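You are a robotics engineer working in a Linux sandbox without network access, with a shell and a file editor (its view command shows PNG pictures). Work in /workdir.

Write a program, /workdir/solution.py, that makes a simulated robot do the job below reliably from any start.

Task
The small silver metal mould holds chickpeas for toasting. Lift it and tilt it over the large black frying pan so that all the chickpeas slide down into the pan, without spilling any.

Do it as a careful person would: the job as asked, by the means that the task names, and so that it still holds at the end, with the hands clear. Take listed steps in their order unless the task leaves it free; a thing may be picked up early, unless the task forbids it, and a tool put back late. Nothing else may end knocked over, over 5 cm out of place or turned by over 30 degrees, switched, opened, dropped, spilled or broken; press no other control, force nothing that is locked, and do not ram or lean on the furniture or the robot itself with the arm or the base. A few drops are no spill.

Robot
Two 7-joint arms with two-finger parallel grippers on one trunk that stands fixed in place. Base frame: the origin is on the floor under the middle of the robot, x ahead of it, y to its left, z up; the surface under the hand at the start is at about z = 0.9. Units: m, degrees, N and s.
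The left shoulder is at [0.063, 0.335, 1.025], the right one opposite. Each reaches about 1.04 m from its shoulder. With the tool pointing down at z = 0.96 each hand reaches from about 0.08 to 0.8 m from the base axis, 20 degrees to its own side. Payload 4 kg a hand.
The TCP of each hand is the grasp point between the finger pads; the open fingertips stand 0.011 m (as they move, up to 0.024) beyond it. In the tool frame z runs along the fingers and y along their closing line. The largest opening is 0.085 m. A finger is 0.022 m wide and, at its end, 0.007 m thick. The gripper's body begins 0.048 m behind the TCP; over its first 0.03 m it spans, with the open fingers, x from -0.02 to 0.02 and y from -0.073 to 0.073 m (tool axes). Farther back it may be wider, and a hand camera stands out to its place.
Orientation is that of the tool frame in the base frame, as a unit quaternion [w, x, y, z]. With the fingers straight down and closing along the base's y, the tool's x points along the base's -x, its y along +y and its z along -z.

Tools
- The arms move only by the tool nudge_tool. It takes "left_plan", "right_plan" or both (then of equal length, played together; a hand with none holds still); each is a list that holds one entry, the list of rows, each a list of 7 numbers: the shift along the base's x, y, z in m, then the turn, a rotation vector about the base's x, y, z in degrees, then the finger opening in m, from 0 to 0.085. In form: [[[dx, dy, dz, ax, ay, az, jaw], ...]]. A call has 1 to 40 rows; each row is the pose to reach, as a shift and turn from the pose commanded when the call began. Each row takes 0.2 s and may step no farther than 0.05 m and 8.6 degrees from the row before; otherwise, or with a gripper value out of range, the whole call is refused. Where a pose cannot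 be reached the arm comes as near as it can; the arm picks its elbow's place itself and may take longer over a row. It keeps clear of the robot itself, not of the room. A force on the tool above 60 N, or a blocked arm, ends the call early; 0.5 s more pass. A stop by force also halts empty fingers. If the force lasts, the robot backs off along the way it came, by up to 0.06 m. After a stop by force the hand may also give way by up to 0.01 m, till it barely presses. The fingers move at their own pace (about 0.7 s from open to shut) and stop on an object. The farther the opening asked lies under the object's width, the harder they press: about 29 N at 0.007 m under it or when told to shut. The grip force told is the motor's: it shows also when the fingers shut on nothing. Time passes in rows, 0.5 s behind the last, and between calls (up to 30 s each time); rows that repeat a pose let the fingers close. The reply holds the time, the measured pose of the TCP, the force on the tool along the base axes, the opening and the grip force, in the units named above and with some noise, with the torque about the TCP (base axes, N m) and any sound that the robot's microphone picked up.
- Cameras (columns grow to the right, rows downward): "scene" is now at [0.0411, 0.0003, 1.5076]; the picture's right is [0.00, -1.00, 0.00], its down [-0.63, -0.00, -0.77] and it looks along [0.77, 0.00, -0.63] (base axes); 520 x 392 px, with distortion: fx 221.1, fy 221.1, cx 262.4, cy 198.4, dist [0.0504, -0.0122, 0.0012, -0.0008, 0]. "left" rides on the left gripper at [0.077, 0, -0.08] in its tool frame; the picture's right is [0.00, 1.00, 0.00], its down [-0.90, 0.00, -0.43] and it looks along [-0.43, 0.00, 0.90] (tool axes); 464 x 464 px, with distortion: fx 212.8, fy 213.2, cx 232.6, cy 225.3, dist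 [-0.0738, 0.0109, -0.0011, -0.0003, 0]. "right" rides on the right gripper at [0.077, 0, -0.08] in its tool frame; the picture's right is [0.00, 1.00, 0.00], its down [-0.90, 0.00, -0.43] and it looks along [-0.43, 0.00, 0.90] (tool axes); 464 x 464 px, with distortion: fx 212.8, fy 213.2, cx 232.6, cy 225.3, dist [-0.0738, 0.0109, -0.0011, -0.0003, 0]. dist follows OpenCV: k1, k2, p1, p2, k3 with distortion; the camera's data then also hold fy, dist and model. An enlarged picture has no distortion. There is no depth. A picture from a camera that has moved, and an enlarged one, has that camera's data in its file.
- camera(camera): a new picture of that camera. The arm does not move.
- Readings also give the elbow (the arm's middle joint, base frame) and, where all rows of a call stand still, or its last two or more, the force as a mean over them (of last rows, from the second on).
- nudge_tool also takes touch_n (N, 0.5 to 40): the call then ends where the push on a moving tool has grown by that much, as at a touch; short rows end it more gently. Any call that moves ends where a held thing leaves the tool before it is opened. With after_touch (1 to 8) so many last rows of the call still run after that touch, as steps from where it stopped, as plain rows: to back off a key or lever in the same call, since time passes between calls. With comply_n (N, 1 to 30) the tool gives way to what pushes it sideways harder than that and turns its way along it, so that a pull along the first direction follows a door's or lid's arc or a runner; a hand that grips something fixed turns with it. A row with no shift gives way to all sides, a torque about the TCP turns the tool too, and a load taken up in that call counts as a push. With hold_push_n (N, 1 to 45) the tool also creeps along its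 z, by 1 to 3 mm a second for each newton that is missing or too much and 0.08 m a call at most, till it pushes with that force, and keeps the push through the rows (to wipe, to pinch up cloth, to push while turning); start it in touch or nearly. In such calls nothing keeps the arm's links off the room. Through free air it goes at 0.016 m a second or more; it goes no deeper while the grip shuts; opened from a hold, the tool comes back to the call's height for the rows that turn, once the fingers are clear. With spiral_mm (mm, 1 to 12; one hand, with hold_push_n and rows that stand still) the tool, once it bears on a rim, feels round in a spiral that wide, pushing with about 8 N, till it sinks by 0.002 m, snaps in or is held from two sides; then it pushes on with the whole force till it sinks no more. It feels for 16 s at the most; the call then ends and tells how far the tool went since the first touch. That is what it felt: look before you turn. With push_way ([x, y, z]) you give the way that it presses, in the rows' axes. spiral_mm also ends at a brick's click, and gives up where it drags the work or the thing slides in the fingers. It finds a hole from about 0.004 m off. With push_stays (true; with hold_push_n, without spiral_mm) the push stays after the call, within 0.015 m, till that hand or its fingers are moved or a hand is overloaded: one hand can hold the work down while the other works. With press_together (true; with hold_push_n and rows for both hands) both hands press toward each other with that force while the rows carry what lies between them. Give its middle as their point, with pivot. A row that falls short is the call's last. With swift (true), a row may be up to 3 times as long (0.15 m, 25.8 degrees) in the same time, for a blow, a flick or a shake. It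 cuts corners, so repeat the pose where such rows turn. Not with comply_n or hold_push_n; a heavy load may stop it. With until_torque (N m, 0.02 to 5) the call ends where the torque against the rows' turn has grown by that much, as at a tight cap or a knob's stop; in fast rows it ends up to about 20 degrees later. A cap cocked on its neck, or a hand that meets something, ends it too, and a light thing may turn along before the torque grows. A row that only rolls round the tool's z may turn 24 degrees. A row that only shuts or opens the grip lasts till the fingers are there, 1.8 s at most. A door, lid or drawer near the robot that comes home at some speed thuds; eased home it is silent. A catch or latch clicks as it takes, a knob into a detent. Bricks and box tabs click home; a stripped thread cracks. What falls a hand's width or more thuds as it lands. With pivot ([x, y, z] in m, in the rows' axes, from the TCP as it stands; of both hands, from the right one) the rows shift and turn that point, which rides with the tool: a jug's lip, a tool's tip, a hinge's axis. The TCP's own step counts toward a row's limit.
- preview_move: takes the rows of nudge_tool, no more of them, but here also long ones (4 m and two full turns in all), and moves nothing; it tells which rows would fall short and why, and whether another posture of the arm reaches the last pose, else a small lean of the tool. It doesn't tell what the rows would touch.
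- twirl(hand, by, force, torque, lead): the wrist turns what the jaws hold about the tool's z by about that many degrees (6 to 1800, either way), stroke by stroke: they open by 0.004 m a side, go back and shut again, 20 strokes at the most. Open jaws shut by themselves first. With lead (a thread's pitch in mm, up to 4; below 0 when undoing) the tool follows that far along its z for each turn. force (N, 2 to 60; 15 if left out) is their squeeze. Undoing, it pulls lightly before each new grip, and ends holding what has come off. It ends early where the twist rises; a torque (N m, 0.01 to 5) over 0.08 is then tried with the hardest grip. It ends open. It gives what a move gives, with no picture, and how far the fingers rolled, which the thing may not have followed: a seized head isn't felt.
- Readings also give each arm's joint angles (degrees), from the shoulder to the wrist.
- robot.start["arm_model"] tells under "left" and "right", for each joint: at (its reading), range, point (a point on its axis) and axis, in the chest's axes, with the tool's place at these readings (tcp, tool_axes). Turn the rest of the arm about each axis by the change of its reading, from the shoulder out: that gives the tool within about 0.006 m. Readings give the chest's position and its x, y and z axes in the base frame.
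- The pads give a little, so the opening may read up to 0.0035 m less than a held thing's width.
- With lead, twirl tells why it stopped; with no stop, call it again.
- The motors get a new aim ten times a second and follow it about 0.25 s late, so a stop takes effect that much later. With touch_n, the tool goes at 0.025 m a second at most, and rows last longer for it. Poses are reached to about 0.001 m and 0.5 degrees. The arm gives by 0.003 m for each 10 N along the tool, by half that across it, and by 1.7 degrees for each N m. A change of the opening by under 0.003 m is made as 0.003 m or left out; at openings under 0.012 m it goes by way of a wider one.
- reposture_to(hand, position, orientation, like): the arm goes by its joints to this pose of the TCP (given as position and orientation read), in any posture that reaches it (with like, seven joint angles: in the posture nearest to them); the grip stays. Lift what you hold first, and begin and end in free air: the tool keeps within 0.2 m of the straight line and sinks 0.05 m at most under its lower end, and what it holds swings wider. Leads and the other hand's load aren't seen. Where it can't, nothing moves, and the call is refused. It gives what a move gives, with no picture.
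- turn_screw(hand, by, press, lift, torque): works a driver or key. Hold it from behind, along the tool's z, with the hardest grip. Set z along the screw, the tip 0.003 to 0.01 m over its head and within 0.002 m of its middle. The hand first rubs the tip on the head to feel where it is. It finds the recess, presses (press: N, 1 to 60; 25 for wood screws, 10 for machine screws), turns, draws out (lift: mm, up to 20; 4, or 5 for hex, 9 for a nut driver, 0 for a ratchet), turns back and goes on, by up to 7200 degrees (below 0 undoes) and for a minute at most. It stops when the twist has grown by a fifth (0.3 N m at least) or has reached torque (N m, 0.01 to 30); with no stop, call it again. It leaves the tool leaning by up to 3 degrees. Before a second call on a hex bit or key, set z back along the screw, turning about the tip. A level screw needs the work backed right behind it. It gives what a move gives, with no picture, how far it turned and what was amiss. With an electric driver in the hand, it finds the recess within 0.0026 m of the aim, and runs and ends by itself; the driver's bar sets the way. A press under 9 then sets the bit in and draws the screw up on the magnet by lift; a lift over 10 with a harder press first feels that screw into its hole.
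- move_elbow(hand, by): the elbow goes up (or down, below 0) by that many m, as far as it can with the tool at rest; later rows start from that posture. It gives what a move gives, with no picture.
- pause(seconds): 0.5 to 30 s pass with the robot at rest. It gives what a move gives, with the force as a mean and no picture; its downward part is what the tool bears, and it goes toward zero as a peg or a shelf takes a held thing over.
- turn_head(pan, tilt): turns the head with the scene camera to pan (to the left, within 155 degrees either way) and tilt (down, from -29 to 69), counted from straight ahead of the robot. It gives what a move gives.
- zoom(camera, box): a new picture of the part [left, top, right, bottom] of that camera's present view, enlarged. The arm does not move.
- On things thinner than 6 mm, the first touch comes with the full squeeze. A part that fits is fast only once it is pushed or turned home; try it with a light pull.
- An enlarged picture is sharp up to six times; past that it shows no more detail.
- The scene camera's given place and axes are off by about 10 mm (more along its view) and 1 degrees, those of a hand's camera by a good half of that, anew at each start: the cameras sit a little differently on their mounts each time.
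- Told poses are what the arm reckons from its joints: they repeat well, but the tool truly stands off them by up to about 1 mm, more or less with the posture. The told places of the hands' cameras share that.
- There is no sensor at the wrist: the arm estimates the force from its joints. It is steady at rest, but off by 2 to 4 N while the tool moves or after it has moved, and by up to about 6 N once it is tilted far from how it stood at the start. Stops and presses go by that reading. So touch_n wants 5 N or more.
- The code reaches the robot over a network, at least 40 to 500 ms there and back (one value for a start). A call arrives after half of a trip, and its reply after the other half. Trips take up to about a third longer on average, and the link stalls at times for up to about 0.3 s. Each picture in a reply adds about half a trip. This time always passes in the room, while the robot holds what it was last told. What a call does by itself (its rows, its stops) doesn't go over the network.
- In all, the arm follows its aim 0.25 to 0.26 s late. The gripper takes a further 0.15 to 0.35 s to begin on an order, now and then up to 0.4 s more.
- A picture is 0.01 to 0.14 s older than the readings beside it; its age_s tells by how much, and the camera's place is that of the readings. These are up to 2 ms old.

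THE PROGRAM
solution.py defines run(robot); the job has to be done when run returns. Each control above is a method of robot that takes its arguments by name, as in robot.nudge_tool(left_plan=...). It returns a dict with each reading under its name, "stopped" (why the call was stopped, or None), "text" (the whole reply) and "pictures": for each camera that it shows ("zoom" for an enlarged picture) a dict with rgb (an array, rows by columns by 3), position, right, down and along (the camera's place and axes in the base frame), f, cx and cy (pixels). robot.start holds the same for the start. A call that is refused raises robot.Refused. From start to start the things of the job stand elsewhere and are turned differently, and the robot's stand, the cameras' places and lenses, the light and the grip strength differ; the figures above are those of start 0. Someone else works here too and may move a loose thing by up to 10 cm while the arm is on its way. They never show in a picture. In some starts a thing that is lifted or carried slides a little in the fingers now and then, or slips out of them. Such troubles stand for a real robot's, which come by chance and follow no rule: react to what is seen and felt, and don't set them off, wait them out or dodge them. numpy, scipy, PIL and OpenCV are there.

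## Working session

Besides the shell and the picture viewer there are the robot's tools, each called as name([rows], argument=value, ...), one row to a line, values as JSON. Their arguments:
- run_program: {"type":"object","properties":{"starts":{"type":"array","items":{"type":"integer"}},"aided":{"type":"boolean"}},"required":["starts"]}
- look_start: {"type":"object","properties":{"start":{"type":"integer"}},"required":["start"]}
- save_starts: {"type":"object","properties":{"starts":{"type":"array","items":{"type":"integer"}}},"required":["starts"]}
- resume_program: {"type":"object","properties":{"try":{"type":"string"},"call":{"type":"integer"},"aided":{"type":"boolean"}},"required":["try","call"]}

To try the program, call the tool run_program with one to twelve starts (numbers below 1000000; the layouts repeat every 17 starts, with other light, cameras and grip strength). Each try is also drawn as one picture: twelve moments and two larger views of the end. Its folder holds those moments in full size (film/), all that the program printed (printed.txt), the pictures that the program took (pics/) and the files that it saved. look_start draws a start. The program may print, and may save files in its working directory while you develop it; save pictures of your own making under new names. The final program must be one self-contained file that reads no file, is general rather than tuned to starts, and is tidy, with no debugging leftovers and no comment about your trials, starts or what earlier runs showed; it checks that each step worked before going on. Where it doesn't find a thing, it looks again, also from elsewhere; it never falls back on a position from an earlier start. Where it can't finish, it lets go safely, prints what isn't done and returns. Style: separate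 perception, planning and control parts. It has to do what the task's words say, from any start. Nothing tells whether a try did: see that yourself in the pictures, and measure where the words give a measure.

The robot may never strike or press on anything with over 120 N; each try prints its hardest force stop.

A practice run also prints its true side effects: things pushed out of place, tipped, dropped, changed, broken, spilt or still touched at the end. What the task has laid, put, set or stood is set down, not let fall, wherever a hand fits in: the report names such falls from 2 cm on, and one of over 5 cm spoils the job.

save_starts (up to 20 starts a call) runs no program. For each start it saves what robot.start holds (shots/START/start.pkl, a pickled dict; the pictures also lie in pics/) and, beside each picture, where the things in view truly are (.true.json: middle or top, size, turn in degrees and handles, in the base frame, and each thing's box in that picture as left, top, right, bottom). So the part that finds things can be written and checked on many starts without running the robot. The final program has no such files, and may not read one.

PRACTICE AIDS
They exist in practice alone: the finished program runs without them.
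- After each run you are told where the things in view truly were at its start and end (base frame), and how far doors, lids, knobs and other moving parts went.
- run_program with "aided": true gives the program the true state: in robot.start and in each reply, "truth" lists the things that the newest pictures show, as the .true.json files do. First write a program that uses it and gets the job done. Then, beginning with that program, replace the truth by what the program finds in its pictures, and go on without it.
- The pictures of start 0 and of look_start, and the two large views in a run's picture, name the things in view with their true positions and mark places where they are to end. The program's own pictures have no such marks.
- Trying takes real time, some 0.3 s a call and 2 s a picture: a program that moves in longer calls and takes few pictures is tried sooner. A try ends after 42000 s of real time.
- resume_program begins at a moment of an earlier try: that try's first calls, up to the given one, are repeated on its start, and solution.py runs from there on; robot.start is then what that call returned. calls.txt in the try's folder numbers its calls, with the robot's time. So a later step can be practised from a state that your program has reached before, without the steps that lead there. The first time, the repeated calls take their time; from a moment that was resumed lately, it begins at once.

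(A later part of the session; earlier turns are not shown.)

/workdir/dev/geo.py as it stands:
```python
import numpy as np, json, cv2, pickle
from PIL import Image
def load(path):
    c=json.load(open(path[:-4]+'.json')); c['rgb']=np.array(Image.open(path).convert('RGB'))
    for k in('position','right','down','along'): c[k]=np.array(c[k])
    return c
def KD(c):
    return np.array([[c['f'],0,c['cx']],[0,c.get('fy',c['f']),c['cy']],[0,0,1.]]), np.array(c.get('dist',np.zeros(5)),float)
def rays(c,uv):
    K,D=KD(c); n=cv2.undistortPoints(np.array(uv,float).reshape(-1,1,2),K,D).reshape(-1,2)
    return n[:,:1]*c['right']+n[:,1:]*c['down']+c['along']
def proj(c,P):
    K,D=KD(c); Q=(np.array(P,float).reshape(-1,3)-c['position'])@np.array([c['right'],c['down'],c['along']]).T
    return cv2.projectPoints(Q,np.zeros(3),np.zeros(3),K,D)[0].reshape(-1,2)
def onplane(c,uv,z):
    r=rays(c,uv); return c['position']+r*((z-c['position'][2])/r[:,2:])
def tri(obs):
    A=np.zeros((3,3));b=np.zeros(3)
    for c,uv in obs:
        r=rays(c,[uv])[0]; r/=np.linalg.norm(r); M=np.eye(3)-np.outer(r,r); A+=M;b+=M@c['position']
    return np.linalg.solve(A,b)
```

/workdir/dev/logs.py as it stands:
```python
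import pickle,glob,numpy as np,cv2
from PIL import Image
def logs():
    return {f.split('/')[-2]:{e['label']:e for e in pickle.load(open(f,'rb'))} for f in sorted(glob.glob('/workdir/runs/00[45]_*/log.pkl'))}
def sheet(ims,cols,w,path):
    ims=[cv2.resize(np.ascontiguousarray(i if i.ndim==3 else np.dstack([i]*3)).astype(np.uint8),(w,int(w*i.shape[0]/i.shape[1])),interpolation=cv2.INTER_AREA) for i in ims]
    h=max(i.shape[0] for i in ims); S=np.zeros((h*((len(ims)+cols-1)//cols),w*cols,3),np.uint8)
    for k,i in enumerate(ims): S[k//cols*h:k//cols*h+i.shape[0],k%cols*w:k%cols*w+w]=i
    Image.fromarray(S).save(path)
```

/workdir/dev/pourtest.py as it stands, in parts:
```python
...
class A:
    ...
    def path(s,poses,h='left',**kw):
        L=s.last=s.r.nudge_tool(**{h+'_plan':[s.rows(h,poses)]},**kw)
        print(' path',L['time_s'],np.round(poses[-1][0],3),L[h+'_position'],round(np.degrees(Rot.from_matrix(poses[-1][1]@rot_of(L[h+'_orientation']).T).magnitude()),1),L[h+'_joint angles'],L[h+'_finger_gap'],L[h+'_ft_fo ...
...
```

run_program(starts=[53,54,55,56,57,58,59,60,61,62,63,64])

```text
start 53: the program ran to its end; ended at 113 s after 56 calls; force stops 0; side effects: none; picture: runs/034_start53/film.png
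truly, at the start (base frame, m): flan mould middle [0.526, 0.39, 0.924], turned -162.0 degrees; large frying pan middle [0.787, -0.283, 0.951], turned -98.0 degrees; dishwasher delay button middle [0.338, 0.176, 0.783], slid to -0.0 (shut 0.0, open 0.002); dishwasher half load button middle [0.338, 0.139, 0.783], slid to -0.0 (shut 0.0, open 0.002); oven function knob middle [0.362, -0.223, 0.8], turned to 0.0 degrees (shut 0.0, open 180.0); dishwasher start button middle [0.338, 0.041, 0.783], slid to -0.0 (shut 0.0, open 0.002)
truly, at the end (base frame, m): flan mould middle [0.534, 0.38, 0.924], turned -170.0 degrees; large frying pan middle [0.787, -0.283, 0.951], turned -98.0 degrees; sponge middle [0.41, -0.75, 0.916]; saucepan middle [0.551, -0.402, 0.967], turned 75.0 degrees; microwave door middle [0.528, -0.934, 1.051], turned to 0.0 degrees (shut 0.0, open 100.0); tongs arm middle [0.826, 0.439, 0.996], turned to 0.2 degrees (shut 0.0, open 18.0); dishwasher quick button middle [0.338, 0.373, 0.783], slid to -0.0 (shut 0.0, open 0.002); dishwasher intensive button middle [0.338, 0.405, 0.783], slid to -0.0 (shut 0.0, open 0.002); kitchen tongs middle [0.854, 0.432, 1.02], turned 167.0 degrees; front right ring knob middle [0.362, -0.58, 0.8], turned to 0.0 degrees (shut 0.0, open 240.0); dishwasher auto button middle [0.338, 0.437, 0.783], slid to -0.0 (shut 0.0, open 0.002); dishwasher eco button middle [0.338, 0.469, 0.783], slid to -0.0 (shut 0.0, open 0.002); back right ring knob middle [0.362, -0.511, 0.8], turned to 0.0 degrees (shut 0.0, open 240.0); nylon scraper middle [0.841, 0.509, 1.011], turned 73.0 degrees; dishwasher delay button middle [0.338, 0.176, 0.783], slid to -0.0 (shut 0.0, open 0.002); hood light button middle [0.65, -0.521, 1.506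], slid to -0.0 (shut 0.0, open 0.002)
truly, parts that move: dishwasher delay button slides from 0 (shut) to 2 (open) mm: -0 at the start, -0 to -0 on the way, -0 at the end; dishwasher half load button slides from 0 (shut) to 2 (open) mm: -0 at the start, -0 to -0 on the way, -0 at the end; oven function knob turns from 0 (shut) to 180 (open) degrees: 0 at the start, 0 to 0 on the way, 0 at the end; dishwasher start button slides from 0 (shut) to 2 (open) mm: -0 at the start, -0 to -0 on the way, -0 at the end; microwave door turns from 0 (shut) to 100 (open) degrees: 0 at the start, 0 to 0 on the way, 0 at the end; front right ring knob turns from 0 (shut) to 240 (open) degrees: 0 at the start, 0 to 0 on the way, 0 at the end; back right ring knob turns from 0 (shut) to 240 (open) degrees: 0 at the start, 0 to 0 on the way, 0 at the end; back left ring knob turns from 0 (shut) to 240 (open) degrees: 0 at the start, 0 to 0 on the way, 0 at the end
The mould is empty and the chickpeas lie in the pan.

start 54: the program ran to its end; ended at 112 s after 66 calls; force stops 0; side effects: none; picture: runs/034_start54/film.png
truly, at the start (base frame, m): flan mould middle [0.44, 0.217, 0.924], turned -99.0 degrees; large frying pan middle [0.837, -0.283, 0.951], turned -98.0 degrees; oven function knob middle [0.412, -0.223, 0.8], turned to 0.0 degrees (shut 0.0, open 180.0); dishwasher delay button middle [0.388, 0.176, 0.783], slid to -0.0 (shut 0.0, open 0.002); dishwasher half load button middle [0.388, 0.139, 0.783], slid to -0.0 (shut 0.0, open 0.002); oven temperature knob middle [0.412, -0.293, 0.8], turned to 0.0 degrees (shut 0.0, open 275.0); dishwasher start button middle [0.388, 0.041, 0.783], slid to -0.0 (shut 0.0, open 0.002)
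truly, at the end (base frame, m): flan mould middle [0.437, 0.218, 0.924], turned -87.0 degrees; large frying pan middle [0.837, -0.283, 0.951], turned -98.0 degrees; sponge middle [0.46, -0.75, 0.916]; dishwasher quick button middle [0.388, 0.373, 0.783], slid to -0.0 (shut 0.0, open 0.002); dishwasher intensive button middle [0.388, 0.405, 0.783], slid to -0.0 (shut 0.0, open 0.002); dishwasher auto button middle [0.388, 0.437, 0.783], slid to -0.0 (shut 0.0, open 0.002); dishwasher eco button middle [0.388, 0.469, 0.783], slid to -0.0 (shut 0.0, open 0.002); saucepan middle [0.601, -0.402, 0.967], turned 75.0 degrees; dishwasher delay button middle [0.388, 0.176, 0.783], slid to -0.0 (shut 0.0, open 0.002); front right ring knob middle [0.412, -0.58, 0.8], turned to 0.0 degrees (shut 0.0, open 240.0); dishwasher power button middle [0.388, 0.513, 0.783], slid to -0.0 (shut 0.0, open 0.002); back right ring knob middle [0.412, -0.511, 0.8], turned to 0.0 degrees (shut 0.0, open 240.0); dishwasher half load button middle [0.388, 0.139, 0.783], slid to -0.0 (shut 0.0, open 0.002); tongs arm middle [0.876, 0.439, 0.996], turned to 0.2 degrees (shut 0.0, open 18.0); back left ring knob middle [0.412, -0.442, 0.8], turned to 0.0 degrees (shut 0.0, open 240.0)
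truly, parts that move: oven function knob turns from 0 (shut) to 180 (open) degrees: 0 at the start, 0 to 0 on the way, 0 at the end; dishwasher delay button slides from 0 (shut) to 2 (open) mm: -0 at the start, -0 to -0 on the way, -0 at the end; dishwasher half load button slides from 0 (shut) to 2 (open) mm: -0 at the start, -0 to -0 on the way, -0 at the end; oven temperature knob turns from 0 (shut) to 275 (open) degrees: 0 at the start, 0 to 0 on the way, 0 at the end; dishwasher start button slides from 0 (shut) to 2 (open) mm: -0 at the start, -0 to -0 on the way, -0 at the end; front right ring knob turns from 0 (shut) to 240 (open) degrees: 0 at the start, 0 to 0 on the way, 0 at the end; back right ring knob turns from 0 (shut) to 240 (open) degrees: 0 at the start, 0 to 0 on the way, 0 at the end; back left ring knob turns from 0 (shut) to 240 (open) degrees: 0 at the start, 0 to 0 on the way, 0 at the end
The mould is empty and the chickpeas lie in the pan.

start 55: the program ran to its end; ended at 111 s after 57 calls; force stops 0; side effects: none; picture: runs/034_start55/film.png
truly, at the start (base frame, m): flan mould middle [0.492, -0.028, 0.924], turned -156.0 degrees; large frying pan middle [0.787, -0.333, 0.951], turned -98.0 degrees; dishwasher delay button middle [0.338, 0.126, 0.783], slid to -0.0 (shut 0.0, open 0.002); dishwasher half load button middle [0.338, 0.089, 0.783], slid to -0.0 (shut 0.0, open 0.002); dishwasher start button middle [0.338, -0.009, 0.783], slid to -0.0 (shut 0.0, open 0.002); oven function knob middle [0.362, -0.273, 0.8], turned to 0.0 degrees (shut 0.0, open 180.0)
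truly, at the end (base frame, m): flan mould middle [0.492, -0.029, 0.924], turned -135.0 degrees; large frying pan middle [0.787, -0.333, 0.951], turned -98.0 degrees; tongs arm middle [0.826, 0.389, 0.996], turned to 0.2 degrees (shut 0.0, open 18.0); kitchen tongs middle [0.854, 0.382, 1.02], turned 167.0 degrees; dishwasher quick button middle [0.338, 0.323, 0.783], slid to -0.0 (shut 0.0, open 0.002); dishwasher intensive button middle [0.338, 0.355, 0.783], slid to -0.0 (shut 0.0, open 0.002); dishwasher auto button middle [0.338, 0.387, 0.783], slid to -0.0 (shut 0.0, open 0.002); saucepan middle [0.551, -0.452, 0.967], turned 75.0 degrees; nylon scraper middle [0.841, 0.459, 1.011], turned 73.0 degrees; dishwasher eco button middle [0.338, 0.419, 0.783], slid to -0.0 (shut 0.0, open 0.002); wooden fork middle [0.852, 0.476, 1.029], turned 88.0 degrees; dishwasher power button middle [0.338, 0.463, 0.783], slid to -0.0 (shut 0.0, open 0.002); nylon serving spoon middle [0.89, 0.407, 1.044], turned -53.0 degrees; plastic cooking spoon middle [0.875, 0.487, 1.047], turned 101.0 degrees; utensil crock middle [0.865, 0.443, 0.97], turned -90.0 degrees; tongs lock ring middle [0.927, 0.365, 1.156], slid to 0.0 (shut 0.0, open 0.006)
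truly, parts that move: dishwasher delay button slides from 0 (shut) to 2 (open) mm: -0 at the start, -0 to -0 on the way, -0 at the end; dishwasher half load button slides from 0 (shut) to 2 (open) mm: -0 at the start, -0 to -0 on the way, -0 at the end; dishwasher start button slides from 0 (shut) to 2 (open) mm: -0 at the start, -0 to -0 on the way, -0 at the end; oven function knob turns from 0 (shut) to 180 (open) degrees: 0 at the start, 0 to 0 on the way, 0 at the end; dishwasher power button slides from 0 (shut) to 2 (open) mm: -0 at the start, -0 to -0 on the way, -0 at the end; tongs arm turns from 0 (shut) to 18 (open) degrees: 0.2 at the start, 0.2 to 0.2 on the way, 0.2 at the end; dishwasher quick button slides from 0 (shut) to 2 (open) mm: -0 at the start, -0 to -0 on the way, -0 at the end; dishwasher intensive button slides from 0 (shut) to 2 (open) mm: -0 at the start, -0 to -0 on the way, -0 at the end
The mould is empty and the chickpeas lie in the pan.

start 56: the program ran to its end; ended at 105 s after 55 calls; force stops 0; side effects: none; picture: runs/034_start56/film.png
truly, at the start (base frame, m): flan mould middle [0.497, 0.347, 0.924], turned 130.0 degrees; large frying pan middle [0.787, -0.283, 0.951], turned -98.0 degrees; dishwasher delay button middle [0.338, 0.176, 0.783], slid to -0.0 (shut 0.0, open 0.002); dishwasher half load button middle [0.338, 0.139, 0.783], slid to -0.0 (shut 0.0, open 0.002); oven function knob middle [0.362, -0.223, 0.8], turned to 0.0 degrees (shut 0.0, open 180.0); dishwasher start button middle [0.338, 0.041, 0.783], slid to -0.0 (shut 0.0, open 0.002)
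truly, at the end (base frame, m): flan mould middle [0.5, 0.346, 0.924], turned 112.0 degrees; large frying pan middle [0.787, -0.283, 0.951], turned -98.0 degrees; sponge middle [0.41, -0.75, 0.916]; saucepan middle [0.551, -0.402, 0.967], turned 75.0 degrees; tongs arm middle [0.826, 0.439, 0.996], turned to 0.2 degrees (shut 0.0, open 18.0); microwave door middle [0.528, -0.934, 1.051], turned to 0.0 degrees (shut 0.0, open 100.0); dishwasher quick button middle [0.338, 0.373, 0.783], slid to -0.0 (shut 0.0, open 0.002); dishwasher intensive button middle [0.338, 0.405, 0.783], slid to -0.0 (shut 0.0, open 0.002); kitchen tongs middle [0.854, 0.432, 1.02], turned 167.0 degrees; front right ring knob middle [0.362, -0.58, 0.8], turned to 0.0 degrees (shut 0.0, open 240.0); dishwasher auto button middle [0.338, 0.437, 0.783], slid to -0.0 (shut 0.0, open 0.002); back right ring knob middle [0.362, -0.511, 0.8], turned to 0.0 degrees (shut 0.0, open 240.0); dishwasher eco button middle [0.338, 0.469, 0.783], slid to -0.0 (shut 0.0, open 0.002); nylon scraper middle [0.841, 0.509, 1.011], turned 73.0 degrees; dishwasher delay button middle [0.338, 0.176, 0.783], slid to -0.0 (shut 0.0, open 0.002); wooden fork middle [0.852, 0.526, 1.029], turned 88.0 degrees
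truly, parts that move: dishwasher delay button slides from 0 (shut) to 2 (open) mm: -0 at the start, -0 to -0 on the way, -0 at the end; dishwasher half load button slides from 0 (shut) to 2 (open) mm: -0 at the start, -0 to -0 on the way, -0 at the end; oven function knob turns from 0 (shut) to 180 (open) degrees: 0 at the start, 0 to 0 on the way, 0 at the end; dishwasher start button slides from 0 (shut) to 2 (open) mm: -0 at the start, -0 to -0 on the way, -0 at the end; microwave door turns from 0 (shut) to 100 (open) degrees: 0 at the start, 0 to 0 on the way, 0 at the end; front right ring knob turns from 0 (shut) to 240 (open) degrees: 0 at the start, 0 to 0 on the way, 0 at the end; back right ring knob turns from 0 (shut) to 240 (open) degrees: 0 at the start, 0 to 0 on the way, 0 at the end; back left ring knob turns from 0 (shut) to 240 (open) degrees: 0 at the start, 0 to 0 on the way, 0 at the end
The mould is empty and the chickpeas lie in the pan.

start 57: the program ran to its end; ended at 132 s after 63 calls; force stops 0; side effects: none; picture: runs/034_start57/film.png
truly, at the start (base frame, m): flan mould middle [0.579, 0.17, 0.924], turned 20.0 degrees; large frying pan middle [0.737, -0.283, 0.951], turned -98.0 degrees; saucepan middle [0.501, -0.402, 0.967], turned 75.0 degrees; oven function knob middle [0.312, -0.223, 0.8], turned to 0.0 degrees (shut 0.0, open 180.0); oven temperature knob middle [0.312, -0.293, 0.8], turned to 0.0 degrees (shut 0.0, open 275.0); dishwasher delay button middle [0.288, 0.176, 0.783], slid to -0.0 (shut 0.0, open 0.002); dishwasher start button middle [0.288, 0.041, 0.783], slid to -0.0 (shut 0.0, open 0.002)
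truly, at the end (base frame, m): flan mould middle [0.578, 0.171, 0.924], turned 3.0 degrees; large frying pan middle [0.737, -0.283, 0.951], turned -98.0 degrees; saucepan middle [0.501, -0.402, 0.967], turned 75.0 degrees; tongs arm middle [0.776, 0.439, 0.996], turned to 0.2 degrees (shut 0.0, open 18.0); sponge middle [0.36, -0.75, 0.916]; kitchen tongs middle [0.804, 0.432, 1.02], turned 167.0 degrees; nylon scraper middle [0.791, 0.509, 1.011], turned 73.0 degrees; nylon serving spoon middle [0.84, 0.457, 1.044], turned -53.0 degrees; wooden fork middle [0.802, 0.526, 1.029], turned 88.0 degrees; front right ring knob middle [0.312, -0.58, 0.8], turned to 0.0 degrees (shut 0.0, open 240.0); back right ring knob middle [0.312, -0.511, 0.8], turned to 0.0 degrees (shut 0.0, open 240.0); plastic cooking spoon middle [0.825, 0.537, 1.047], turned 101.0 degrees; salt jar middle [0.838, 0.367, 0.959], turned -90.0 degrees; wooden spatula middle [0.864, 0.47, 1.067], turned -27.0 degrees; utensil crock middle [0.815, 0.493, 0.97], turned -90.0 degrees; back left ring knob middle [0.312, -0.442, 0.8], turned to 0.0 degrees (shut 0.0, open 240.0)
truly, parts that move: oven function knob turns from 0 (shut) to 180 (open) degrees: 0 at the start, 0 to 0 on the way, 0 at the end; oven temperature knob turns from 0 (shut) to 275 (open) degrees: 0 at the start, 0 to 0 on the way, 0 at the end; dishwasher delay button slides from 0 (shut) to 2 (open) mm: -0 at the start, -0 to -0 on the way, -0 at the end; dishwasher start button slides from 0 (shut) to 2 (open) mm: -0 at the start, -0 to -0 on the way, -0 at the end; front right ring knob turns from 0 (shut) to 240 (open) degrees: 0 at the start, 0 to 0 on the way, 0 at the end; back right ring knob turns from 0 (shut) to 240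 (open) degrees: 0 at the start, 0 to 0 on the way, 0 at the end; back left ring knob turns from 0 (shut) to 240 (open) degrees: 0 at the start, 0 to 0 on the way, 0 at the end; microwave door turns from 0 (shut) to 100 (open) degrees: 0 at the start, 0 to 0 on the way, 0 at the end
The mould is empty and the chickpeas lie in the pan.

start 58: the program ran to its end; ended at 99 s after 54 calls; force stops 0; side effects: none; picture: runs/034_start58/film.png
truly, at the start (base frame, m): flan mould middle [0.692, 0.176, 0.924], turned 137.0 degrees; large frying pan middle [0.787, -0.283, 0.951], turned -98.0 degrees; oven function knob middle [0.362, -0.223, 0.8], turned to 0.0 degrees (shut 0.0, open 180.0); oven temperature knob middle [0.362, -0.293, 0.8], turned to 0.0 degrees (shut 0.0, open 275.0); saucepan middle [0.551, -0.402, 0.967], turned 75.0 degrees
truly, at the end (base frame, m): flan mould middle [0.693, 0.176, 0.924], turned 137.0 degrees; large frying pan middle [0.787, -0.283, 0.951], turned -98.0 degrees; sponge middle [0.41, -0.75, 0.916]; saucepan middle [0.551, -0.402, 0.967], turned 75.0 degrees; dishwasher quick button middle [0.338, 0.373, 0.783], slid to -0.0 (shut 0.0, open 0.002); tongs arm middle [0.826, 0.439, 0.996], turned to 0.2 degrees (shut 0.0, open 18.0); dishwasher intensive button middle [0.338, 0.405, 0.783], slid to -0.0 (shut 0.0, open 0.002); dishwasher auto button middle [0.338, 0.437, 0.783], slid to -0.0 (shut 0.0, open 0.002); front right ring knob middle [0.362, -0.58, 0.8], turned to 0.0 degrees (shut 0.0, open 240.0); kitchen tongs middle [0.854, 0.432, 1.02], turned 167.0 degrees; back right ring knob middle [0.362, -0.511, 0.8], turned to 0.0 degrees (shut 0.0, open 240.0); dishwasher eco button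 middle [0.338, 0.469, 0.783], slid to -0.0 (shut 0.0, open 0.002); dishwasher delay button middle [0.338, 0.176, 0.783], slid to -0.0 (shut 0.0, open 0.002); nylon scraper middle [0.841, 0.509, 1.011], turned 73.0 degrees; back left ring knob middle [0.362, -0.442, 0.8], turned to 0.0 degrees (shut 0.0, open 240.0); dishwasher power button middle [0.338, 0.513, 0.783], slid to -0.0 (shut 0.0, open 0.002)
truly, parts that move: oven function knob turns from 0 (shut) to 180 (open) degrees: 0 at the start, 0 to 0 on the way, 0 at the end; oven temperature knob turns from 0 (shut) to 275 (open) degrees: 0 at the start, 0 to 0 on the way, 0 at the end; front right ring knob turns from 0 (shut) to 240 (open) degrees: 0 at the start, 0 to 0 on the way, 0 at the end; back right ring knob turns from 0 (shut) to 240 (open) degrees: 0 at the start, 0 to 0 on the way, 0 at the end; back left ring knob turns from 0 (shut) to 240 (open) degrees: 0 at the start, 0 to 0 on the way, 0 at the end; microwave door turns from 0 (shut) to 100 (open) degrees: 0 at the start, 0 to 0 on the way, 0 at the end; tongs arm turns from 0 (shut) to 18 (open) degrees: 0.2 at the start, 0.2 to 0.2 on the way, 0.2 at the end; dishwasher quick button slides from 0 (shut) to 2 (open) mm: -0 at the start, -0 to -0 on the way, -0 at the end
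The mould is empty and the chickpeas lie in the pan.

start 59: the program ran to its end; ended at 104 s after 56 calls; force stops 0; side effects: none; picture: runs/034_start59/film.png
truly, at the start (base frame, m): flan mould middle [0.33, 0.142, 0.924], turned -46.0 degrees; large frying pan middle [0.737, -0.233, 0.951], turned -98.0 degrees; saucepan middle [0.501, -0.352, 0.967], turned 75.0 degrees; oven function knob middle [0.312, -0.173, 0.8], turned to 0.0 degrees (shut 0.0, open 180.0); oven temperature knob middle [0.312, -0.243, 0.8], turned to 0.0 degrees (shut 0.0, open 275.0); dishwasher start button middle [0.288, 0.091, 0.783], slid to -0.0 (shut 0.0, open 0.002); dishwasher half load button middle [0.288, 0.189, 0.783], slid to -0.0 (shut 0.0, open 0.002); dishwasher delay button middle [0.288, 0.226, 0.783], slid to -0.0 (shut 0.0, open 0.002); front left ring knob middle [0.312, -0.323, 0.8], turned to 0.0 degrees (shut 0.0, open 240.0)
truly, at the end (base frame, m): flan mould middle [0.332, 0.133, 0.924], turned -45.0 degrees; large frying pan middle [0.737, -0.233, 0.951], turned -98.0 degrees; sponge middle [0.36, -0.7, 0.916]; saucepan middle [0.501, -0.352, 0.967], turned 75.0 degrees; tongs arm middle [0.776, 0.489, 0.996], turned to 0.2 degrees (shut 0.0, open 18.0); kitchen tongs middle [0.804, 0.482, 1.02], turned 167.0 degrees; microwave door middle [0.478, -0.884, 1.051], turned to 0.0 degrees (shut 0.0, open 100.0); front right ring knob middle [0.312, -0.53, 0.8], turned to 0.0 degrees (shut 0.0, open 240.0); nylon serving spoon middle [0.84, 0.507, 1.044], turned -53.0 degrees; nylon scraper middle [0.791, 0.559, 1.011], turned 73.0 degrees; tongs lock ring middle [0.877, 0.465, 1.156], slid to 0.0 (shut 0.0, open 0.006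); back right ring knob middle [0.312, -0.461, 0.8], turned to 0.0 degrees (shut 0.0, open 240.0); salt jar middle [0.838, 0.417, 0.959], turned -90.0 degrees; wooden fork middle [0.802, 0.576, 1.029], turned 88.0 degrees; dishwasher quick button middle [0.288, 0.423, 0.783], slid to -0.0 (shut 0.0, open 0.002); dishwasher delay button middle [0.288, 0.226, 0.783], slid to -0.0 (shut 0.0, open 0.002)
truly, parts that move: oven function knob turns from 0 (shut) to 180 (open) degrees: 0 at the start, 0 to 0 on the way, 0 at the end; oven temperature knob turns from 0 (shut) to 275 (open) degrees: 0 at the start, 0 to 0 on the way, 0 at the end; dishwasher start button slides from 0 (shut) to 2 (open) mm: -0 at the start, -0 to -0 on the way, -0 at the end; dishwasher half load button slides from 0 (shut) to 2 (open) mm: -0 at the start, -0 to -0 on the way, -0 at the end; dishwasher delay button slides from 0 (shut) to 2 (open) mm: -0 at the start, -0 to -0 on the way, -0 at the end; front left ring knob turns from 0 (shut) to 240 (open) degrees: 0 at the start, 0 to 0 on the way, 0 at the end; microwave door turns from 0 (shut) to 100 (open) degrees: 0 at the start, 0 to 0 on the way, 0 at the end; front right ring knob turns from 0 (shut) to 240 (open) degrees: 0 at the start, 0 to 0 on the way, 0 at the end
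The mould is empty and the chickpeas lie in the pan.

start 60: the program ran to its end; ended at 94 s after 54 calls; force stops 0; side effects: none; picture: runs/034_start60/film.png
truly, at the start (base frame, m): flan mould middle [0.396, 0.364, 0.924], turned -136.0 degrees; large frying pan middle [0.787, -0.233, 0.951], turned -98.0 degrees; oven function knob middle [0.362, -0.173, 0.8], turned to 0.0 degrees (shut 0.0, open 180.0); dishwasher half load button middle [0.338, 0.189, 0.783], slid to -0.0 (shut 0.0, open 0.002); dishwasher delay button middle [0.338, 0.226, 0.783], slid to -0.0 (shut 0.0, open 0.002); saucepan middle [0.551, -0.352, 0.967], turned 75.0 degrees; oven temperature knob middle [0.362, -0.243, 0.8], turned to 0.0 degrees (shut 0.0, open 275.0); dishwasher start button middle [0.338, 0.091, 0.783], slid to -0.0 (shut 0.0, open 0.002)
truly, at the end (base frame, m): flan mould middle [0.394, 0.365, 0.924], turned -132.0 degrees; large frying pan middle [0.787, -0.233, 0.951], turned -98.0 degrees; sponge middle [0.41, -0.7, 0.916]; microwave door middle [0.528, -0.884, 1.051], turned to 0.0 degrees (shut 0.0, open 100.0); saucepan middle [0.551, -0.352, 0.967], turned 75.0 degrees; tongs arm middle [0.826, 0.489, 0.996], turned to 0.2 degrees (shut 0.0, open 18.0); dishwasher quick button middle [0.338, 0.423, 0.783], slid to -0.0 (shut 0.0, open 0.002); dishwasher delay button middle [0.338, 0.226, 0.783], slid to -0.0 (shut 0.0, open 0.002); front right ring knob middle [0.362, -0.53, 0.8], turned to 0.0 degrees (shut 0.0, open 240.0); dishwasher intensive button middle [0.338, 0.455, 0.783], slid to -0.0 (shut 0.0, open 0.002); kitchen tongs middle [0.854, 0.482, 1.02], turned 167.0 degrees; dishwasher half load button middle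 [0.338, 0.189, 0.783], slid to -0.0 (shut 0.0, open 0.002); dishwasher auto button middle [0.338, 0.487, 0.783], slid to -0.0 (shut 0.0, open 0.002); back right ring knob middle [0.362, -0.461, 0.8], turned to 0.0 degrees (shut 0.0, open 240.0); dishwasher eco button middle [0.338, 0.519, 0.783], slid to -0.0 (shut 0.0, open 0.002); nylon scraper middle [0.841, 0.559, 1.011], turned 73.0 degrees
truly, parts that move: oven function knob turns from 0 (shut) to 180 (open) degrees: 0 at the start, 0 to 0 on the way, 0 at the end; dishwasher half load button slides from 0 (shut) to 2 (open) mm: -0 at the start, -0 to -0 on the way, -0 at the end; dishwasher delay button slides from 0 (shut) to 2 (open) mm: -0 at the start, -0 to -0 on the way, -0 at the end; oven temperature knob turns from 0 (shut) to 275 (open) degrees: 0 at the start, 0 to 0 on the way, 0 at the end; dishwasher start button slides from 0 (shut) to 2 (open) mm: -0 at the start, -0 to -0 on the way, -0 at the end; microwave door turns from 0 (shut) to 100 (open) degrees: 0 at the start, 0 to 0 on the way, 0 at the end; front right ring knob turns from 0 (shut) to 240 (open) degrees: 0 at the start, 0 to 0 on the way, 0 at the end; back right ring knob turns from 0 (shut) to 240 (open) degrees: 0 at the start, 0 to 0 on the way, 0 at the end
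The mould is empty and the chickpeas lie in the pan.

start 61: the program ran to its end; ended at 118 s after 65 calls; force stops 0; side effects: none; picture: runs/034_start61/film.png
truly, at the start (base frame, m): flan mould middle [0.756, 0.235, 0.924], turned -147.0 degrees; large frying pan middle [0.837, -0.283, 0.951], turned -98.0 degrees; oven function knob middle [0.412, -0.223, 0.8], turned to 0.0 degrees (shut 0.0, open 180.0); oven temperature knob middle [0.412, -0.293, 0.8], turned to 0.0 degrees (shut 0.0, open 275.0); dishwasher power button middle [0.388, 0.513, 0.783], slid to -0.0 (shut 0.0, open 0.002); dishwasher eco button middle [0.388, 0.469, 0.783], slid to -0.0 (shut 0.0, open 0.002)
truly, at the end (base frame, m): flan mould middle [0.752, 0.238, 0.924], turned -160.0 degrees; large frying pan middle [0.837, -0.283, 0.951], turned -98.0 degrees; sponge middle [0.46, -0.75, 0.916]; dishwasher quick button middle [0.388, 0.373, 0.783], slid to -0.0 (shut 0.0, open 0.002); dishwasher intensive button middle [0.388, 0.405, 0.783], slid to -0.0 (shut 0.0, open 0.002); dishwasher auto button middle [0.388, 0.437, 0.783], slid to -0.0 (shut 0.0, open 0.002); dishwasher eco button middle [0.388, 0.469, 0.783], slid to -0.0 (shut 0.0, open 0.002); saucepan middle [0.601, -0.402, 0.967], turned 75.0 degrees; dishwasher delay button middle [0.388, 0.176, 0.783], slid to -0.0 (shut 0.0, open 0.002); dishwasher power button middle [0.388, 0.513, 0.783], slid to -0.0 (shut 0.0, open 0.002); front right ring knob middle [0.412, -0.58, 0.8], turned to 0.0 degrees (shut 0.0, open 240.0); back right ring knob middle [0.412, -0.511, 0.8], turned to 0.0 degrees (shut 0.0, open 240.0); dishwasher half load button middle [0.388, 0.139, 0.783], slid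 to -0.0 (shut 0.0, open 0.002); tongs arm middle [0.876, 0.439, 0.996], turned to 0.2 degrees (shut 0.0, open 18.0); back left ring knob middle [0.412, -0.442, 0.8], turned to 0.0 degrees (shut 0.0, open 240.0)
truly, parts that move: oven function knob turns from 0 (shut) to 180 (open) degrees: 0 at the start, 0 to 0 on the way, 0 at the end; oven temperature knob turns from 0 (shut) to 275 (open) degrees: 0 at the start, 0 to 0 on the way, 0 at the end; dishwasher power button slides from 0 (shut) to 2 (open) mm: -0 at the start, -0 to -0 on the way, -0 at the end; dishwasher eco button slides from 0 (shut) to 2 (open) mm: -0 at the start, -0 to -0 on the way, -0 at the end; front right ring knob turns from 0 (shut) to 240 (open) degrees: 0 at the start, 0 to 0 on the way, 0 at the end; back right ring knob turns from 0 (shut) to 240 (open) degrees: 0 at the start, 0 to 0 on the way, 0 at the end; back left ring knob turns from 0 (shut) to 240 (open) degrees: 0 at the start, 0 to 0 on the way, 0 at the end; dishwasher quick button slides from 0 (shut) to 2 (open) mm: -0 at the start, -0 to -0 on the way, -0 at the end
The mould is empty and the chickpeas lie in the pan.

start 62: the program ran to its end; ended at 102 s after 55 calls; force stops 0; side effects: none; picture: runs/034_start62/film.png
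truly, at the start (base frame, m): flan mould middle [0.61, 0.135, 0.924], turned 4.0 degrees; large frying pan middle [0.787, -0.283, 0.951], turned -98.0 degrees; oven function knob middle [0.362, -0.223, 0.8], turned to 0.0 degrees (shut 0.0, open 180.0); dishwasher half load button middle [0.338, 0.139, 0.783], slid to -0.0 (shut 0.0, open 0.002); dishwasher delay button middle [0.338, 0.176, 0.783], slid to -0.0 (shut 0.0, open 0.002); dishwasher start button middle [0.338, 0.041, 0.783], slid to -0.0 (shut 0.0, open 0.002); oven temperature knob middle [0.362, -0.293, 0.8], turned to 0.0 degrees (shut 0.0, open 275.0); saucepan middle [0.551, -0.402, 0.967], turned 75.0 degrees
truly, at the end (base frame, m): flan mould middle [0.606, 0.139, 0.924], turned 9.0 degrees; large frying pan middle [0.787, -0.283, 0.951], turned -98.0 degrees; sponge middle [0.41, -0.75, 0.916]; saucepan middle [0.551, -0.402, 0.967], turned 75.0 degrees; tongs arm middle [0.826, 0.439, 0.996], turned to 0.2 degrees (shut 0.0, open 18.0); dishwasher quick button middle [0.338, 0.373, 0.783], slid to -0.0 (shut 0.0, open 0.002); dishwasher intensive button middle [0.338, 0.405, 0.783], slid to -0.0 (shut 0.0, open 0.002); kitchen tongs middle [0.854, 0.432, 1.02], turned 167.0 degrees; dishwasher auto button middle [0.338, 0.437, 0.783], slid to -0.0 (shut 0.0, open 0.002); front right ring knob middle [0.362, -0.58, 0.8], turned to 0.0 degrees (shut 0.0, open 240.0); back right ring knob middle [0.362, -0.511, 0.8], turned to 0.0 degrees (shut 0.0, open 240.0); dishwasher eco button middle [0.338, 0.469, 0.783], slid to -0.0 (shut 0.0, open 0.002); nylon scraper middle [0.841, 0.509, 1.011], turned 73.0 degrees; dishwasher delay button middle [0.338, 0.176, 0.783], slid to -0.0 (shut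 0.0, open 0.002); back left ring knob middle [0.362, -0.442, 0.8], turned to 0.0 degrees (shut 0.0, open 240.0); wooden fork middle [0.852, 0.526, 1.029], turned 88.0 degrees
truly, parts that move: oven function knob turns from 0 (shut) to 180 (open) degrees: 0 at the start, 0 to 0 on the way, 0 at the end; dishwasher half load button slides from 0 (shut) to 2 (open) mm: -0 at the start, -0 to -0 on the way, -0 at the end; dishwasher delay button slides from 0 (shut) to 2 (open) mm: -0 at the start, -0 to -0 on the way, -0 at the end; dishwasher start button slides from 0 (shut) to 2 (open) mm: -0 at the start, -0 to -0 on the way, -0 at the end; oven temperature knob turns from 0 (shut) to 275 (open) degrees: 0 at the start, 0 to 0 on the way, 0 at the end; front right ring knob turns from 0 (shut) to 240 (open) degrees: 0 at the start, 0 to 0 on the way, 0 at the end; back right ring knob turns from 0 (shut) to 240 (open) degrees: 0 at the start, 0 to 0 on the way, 0 at the end; back left ring knob turns from 0 (shut) to 240 (open) degrees: 0 at the start, 0 to 0 on the way, 0 at the end
The mould is empty and the chickpeas lie in the pan.

start 63: the program ran to its end; ended at 118 s after 54 calls; force stops 0; side effects: none; picture: runs/034_start63/film.png
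truly, at the start (base frame, m): flan mould middle [0.366, 0.209, 0.924], turned 148.0 degrees; large frying pan middle [0.787, -0.283, 0.951], turned -98.0 degrees; oven function knob middle [0.362, -0.223, 0.8], turned to 0.0 degrees (shut 0.0, open 180.0); dishwasher half load button middle [0.338, 0.139, 0.783], slid to -0.0 (shut 0.0, open 0.002); dishwasher delay button middle [0.338, 0.176, 0.783], slid to -0.0 (shut 0.0, open 0.002); dishwasher start button middle [0.338, 0.041, 0.783], slid to -0.0 (shut 0.0, open 0.002); oven temperature knob middle [0.362, -0.293, 0.8], turned to 0.0 degrees (shut 0.0, open 275.0); saucepan middle [0.551, -0.402, 0.967], turned 75.0 degrees
truly, at the end (base frame, m): flan mould middle [0.364, 0.208, 0.924], turned 143.0 degrees; large frying pan middle [0.787, -0.283, 0.951], turned -98.0 degrees; sponge middle [0.41, -0.75, 0.916]; saucepan middle [0.551, -0.402, 0.967], turned 75.0 degrees; tongs arm middle [0.826, 0.439, 0.996], turned to 0.2 degrees (shut 0.0, open 18.0); dishwasher quick button middle [0.338, 0.373, 0.783], slid to -0.0 (shut 0.0, open 0.002); dishwasher intensive button middle [0.338, 0.405, 0.783], slid to -0.0 (shut 0.0, open 0.002); kitchen tongs middle [0.854, 0.432, 1.02], turned 167.0 degrees; front right ring knob middle [0.362, -0.58, 0.8], turned to 0.0 degrees (shut 0.0, open 240.0); dishwasher auto button middle [0.338, 0.437, 0.783], slid to -0.0 (shut 0.0, open 0.002); back right ring knob middle [0.362, -0.511, 0.8], turned to 0.0 degrees (shut 0.0, open 240.0); dishwasher eco button middle [0.338, 0.469, 0.783], slid to -0.0 (shut 0.0, open 0.002); nylon scraper middle [0.841, 0.509, 1.011], turned 73.0 degrees; dishwasher delay button middle [0.338, 0.176, 0.783], slid to -0.0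 (shut 0.0, open 0.002); microwave door middle [0.528, -0.934, 1.051], turned to 0.0 degrees (shut 0.0, open 100.0); back left ring knob middle [0.362, -0.442, 0.8], turned to 0.0 degrees (shut 0.0, open 240.0)
truly, parts that move: oven function knob turns from 0 (shut) to 180 (open) degrees: 0 at the start, 0 to 0 on the way, 0 at the end; dishwasher half load button slides from 0 (shut) to 2 (open) mm: -0 at the start, -0 to -0 on the way, -0 at the end; dishwasher delay button slides from 0 (shut) to 2 (open) mm: -0 at the start, -0 to -0 on the way, -0 at the end; dishwasher start button slides from 0 (shut) to 2 (open) mm: -0 at the start, -0 to -0 on the way, -0 at the end; oven temperature knob turns from 0 (shut) to 275 (open) degrees: 0 at the start, 0 to 0 on the way, 0 at the end; front right ring knob turns from 0 (shut) to 240 (open) degrees: 0 at the start, 0 to 0 on the way, 0 at the end; back right ring knob turns from 0 (shut) to 240 (open) degrees: 0 at the start, 0 to 0 on the way, 0 at the end; microwave door turns from 0 (shut) to 100 (open) degrees: 0 at the start, 0 to 0 on the way, 0 at the end
The mould is empty and the chickpeas lie in the pan.

start 64: the program ran to its end; ended at 100 s after 54 calls; force stops 0; side effects: none; picture: runs/034_start64/film.png
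truly, at the start (base frame, m): flan mould middle [0.362, 0.253, 0.924], turned 85.0 degrees; large frying pan middle [0.787, -0.333, 0.951], turned -98.0 degrees; oven function knob middle [0.362, -0.273, 0.8], turned to 0.0 degrees (shut 0.0, open 180.0); dishwasher delay button middle [0.338, 0.126, 0.783], slid to -0.0 (shut 0.0, open 0.002); dishwasher half load button middle [0.338, 0.089, 0.783], slid to -0.0 (shut 0.0, open 0.002); oven temperature knob middle [0.362, -0.343, 0.8], turned to 0.0 degrees (shut 0.0, open 275.0)
truly, at the end (base frame, m): flan mould middle [0.364, 0.252, 0.924], turned 87.0 degrees; large frying pan middle [0.787, -0.333, 0.951], turned -98.0 degrees; saucepan middle [0.551, -0.452, 0.967], turned 75.0 degrees; tongs arm middle [0.826, 0.389, 0.996], turned to 0.2 degrees (shut 0.0, open 18.0); sponge middle [0.41, -0.8, 0.916]; kitchen tongs middle [0.854, 0.382, 1.02], turned 167.0 degrees; dishwasher quick button middle [0.338, 0.323, 0.783], slid to -0.0 (shut 0.0, open 0.002); dishwasher intensive button middle [0.338, 0.355, 0.783], slid to -0.0 (shut 0.0, open 0.002); dishwasher auto button middle [0.338, 0.387, 0.783], slid to -0.0 (shut 0.0, open 0.002); dishwasher eco button middle [0.338, 0.419, 0.783], slid to -0.0 (shut 0.0, open 0.002); nylon scraper middle [0.841, 0.459, 1.011], turned 73.0 degrees; back right ring knob middle [0.362, -0.561, 0.8], turned to 0.0 degrees (shut 0.0, open 240.0); wooden fork middle [0.852, 0.476, 1.029], turned 88.0 degrees; front right ring knob middle [0.362, -0.63, 0.8], turned to 0.0 degrees (shut 0.0, open 240.0); dishwasher power button middle [0.338, 0.463, 0.783], slid to -0.0 (shut 0.0, open 0.002); back left ring knob middle [0.362, -0.492, 0.8], turned to 0.0 degrees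 (shut 0.0, open 240.0)
truly, parts that move: oven function knob turns from 0 (shut) to 180 (open) degrees: 0 at the start, 0 to 0 on the way, 0 at the end; dishwasher delay button slides from 0 (shut) to 2 (open) mm: -0 at the start, -0 to -0 on the way, -0 at the end; dishwasher half load button slides from 0 (shut) to 2 (open) mm: -0 at the start, -0 to -0 on the way, -0 at the end; oven temperature knob turns from 0 (shut) to 275 (open) degrees: 0 at the start, 0 to 0 on the way, 0 at the end; back right ring knob turns from 0 (shut) to 240 (open) degrees: 0 at the start, 0 to 0 on the way, 0 at the end; front right ring knob turns from 0 (shut) to 240 (open) degrees: 0 at the start, 0 to 0 on the way, 0 at the end; back left ring knob turns from 0 (shut) to 240 (open) degrees: 0 at the start, 0 to 0 on the way, 0 at the end; front left ring knob turns from 0 (shut) to 240 (open) degrees: 0 at the start, 0 to 0 on the way, 0 at the end
The mould is empty and the chickpeas lie in the pan.
```

```bash
cd /workdir/dev && python spread.py ../runs/034_start* && python lastlook.py ../runs/034_start*; cat > wide.py <<'E'
import sys,glob,cv2,numpy as np
sys.path.insert(0,'/workdir/dev'); sys.dont_write_bytecode=True
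from logs import sheet
from PIL import Image
ims=[]
for d in sorted(sys.argv[1:],key=lambda d:(d.split('_start')[0],int(d.split('_start')[1]))):
    f=sorted(glob.glob(d+'/pics/*_scene.png'))[-1]
    im=np.array(Image.open(f).convert('RGB'))[130:370].copy()
    cv2.putText(im,d.split('start')[-1],(8,32),0,1.0,(255,0,0),2); ims.append(im)
sheet(ims,3,520,'/tmp/c.png')
E
python wide.py ../runs/034_start*
```

```text
(no output)
```

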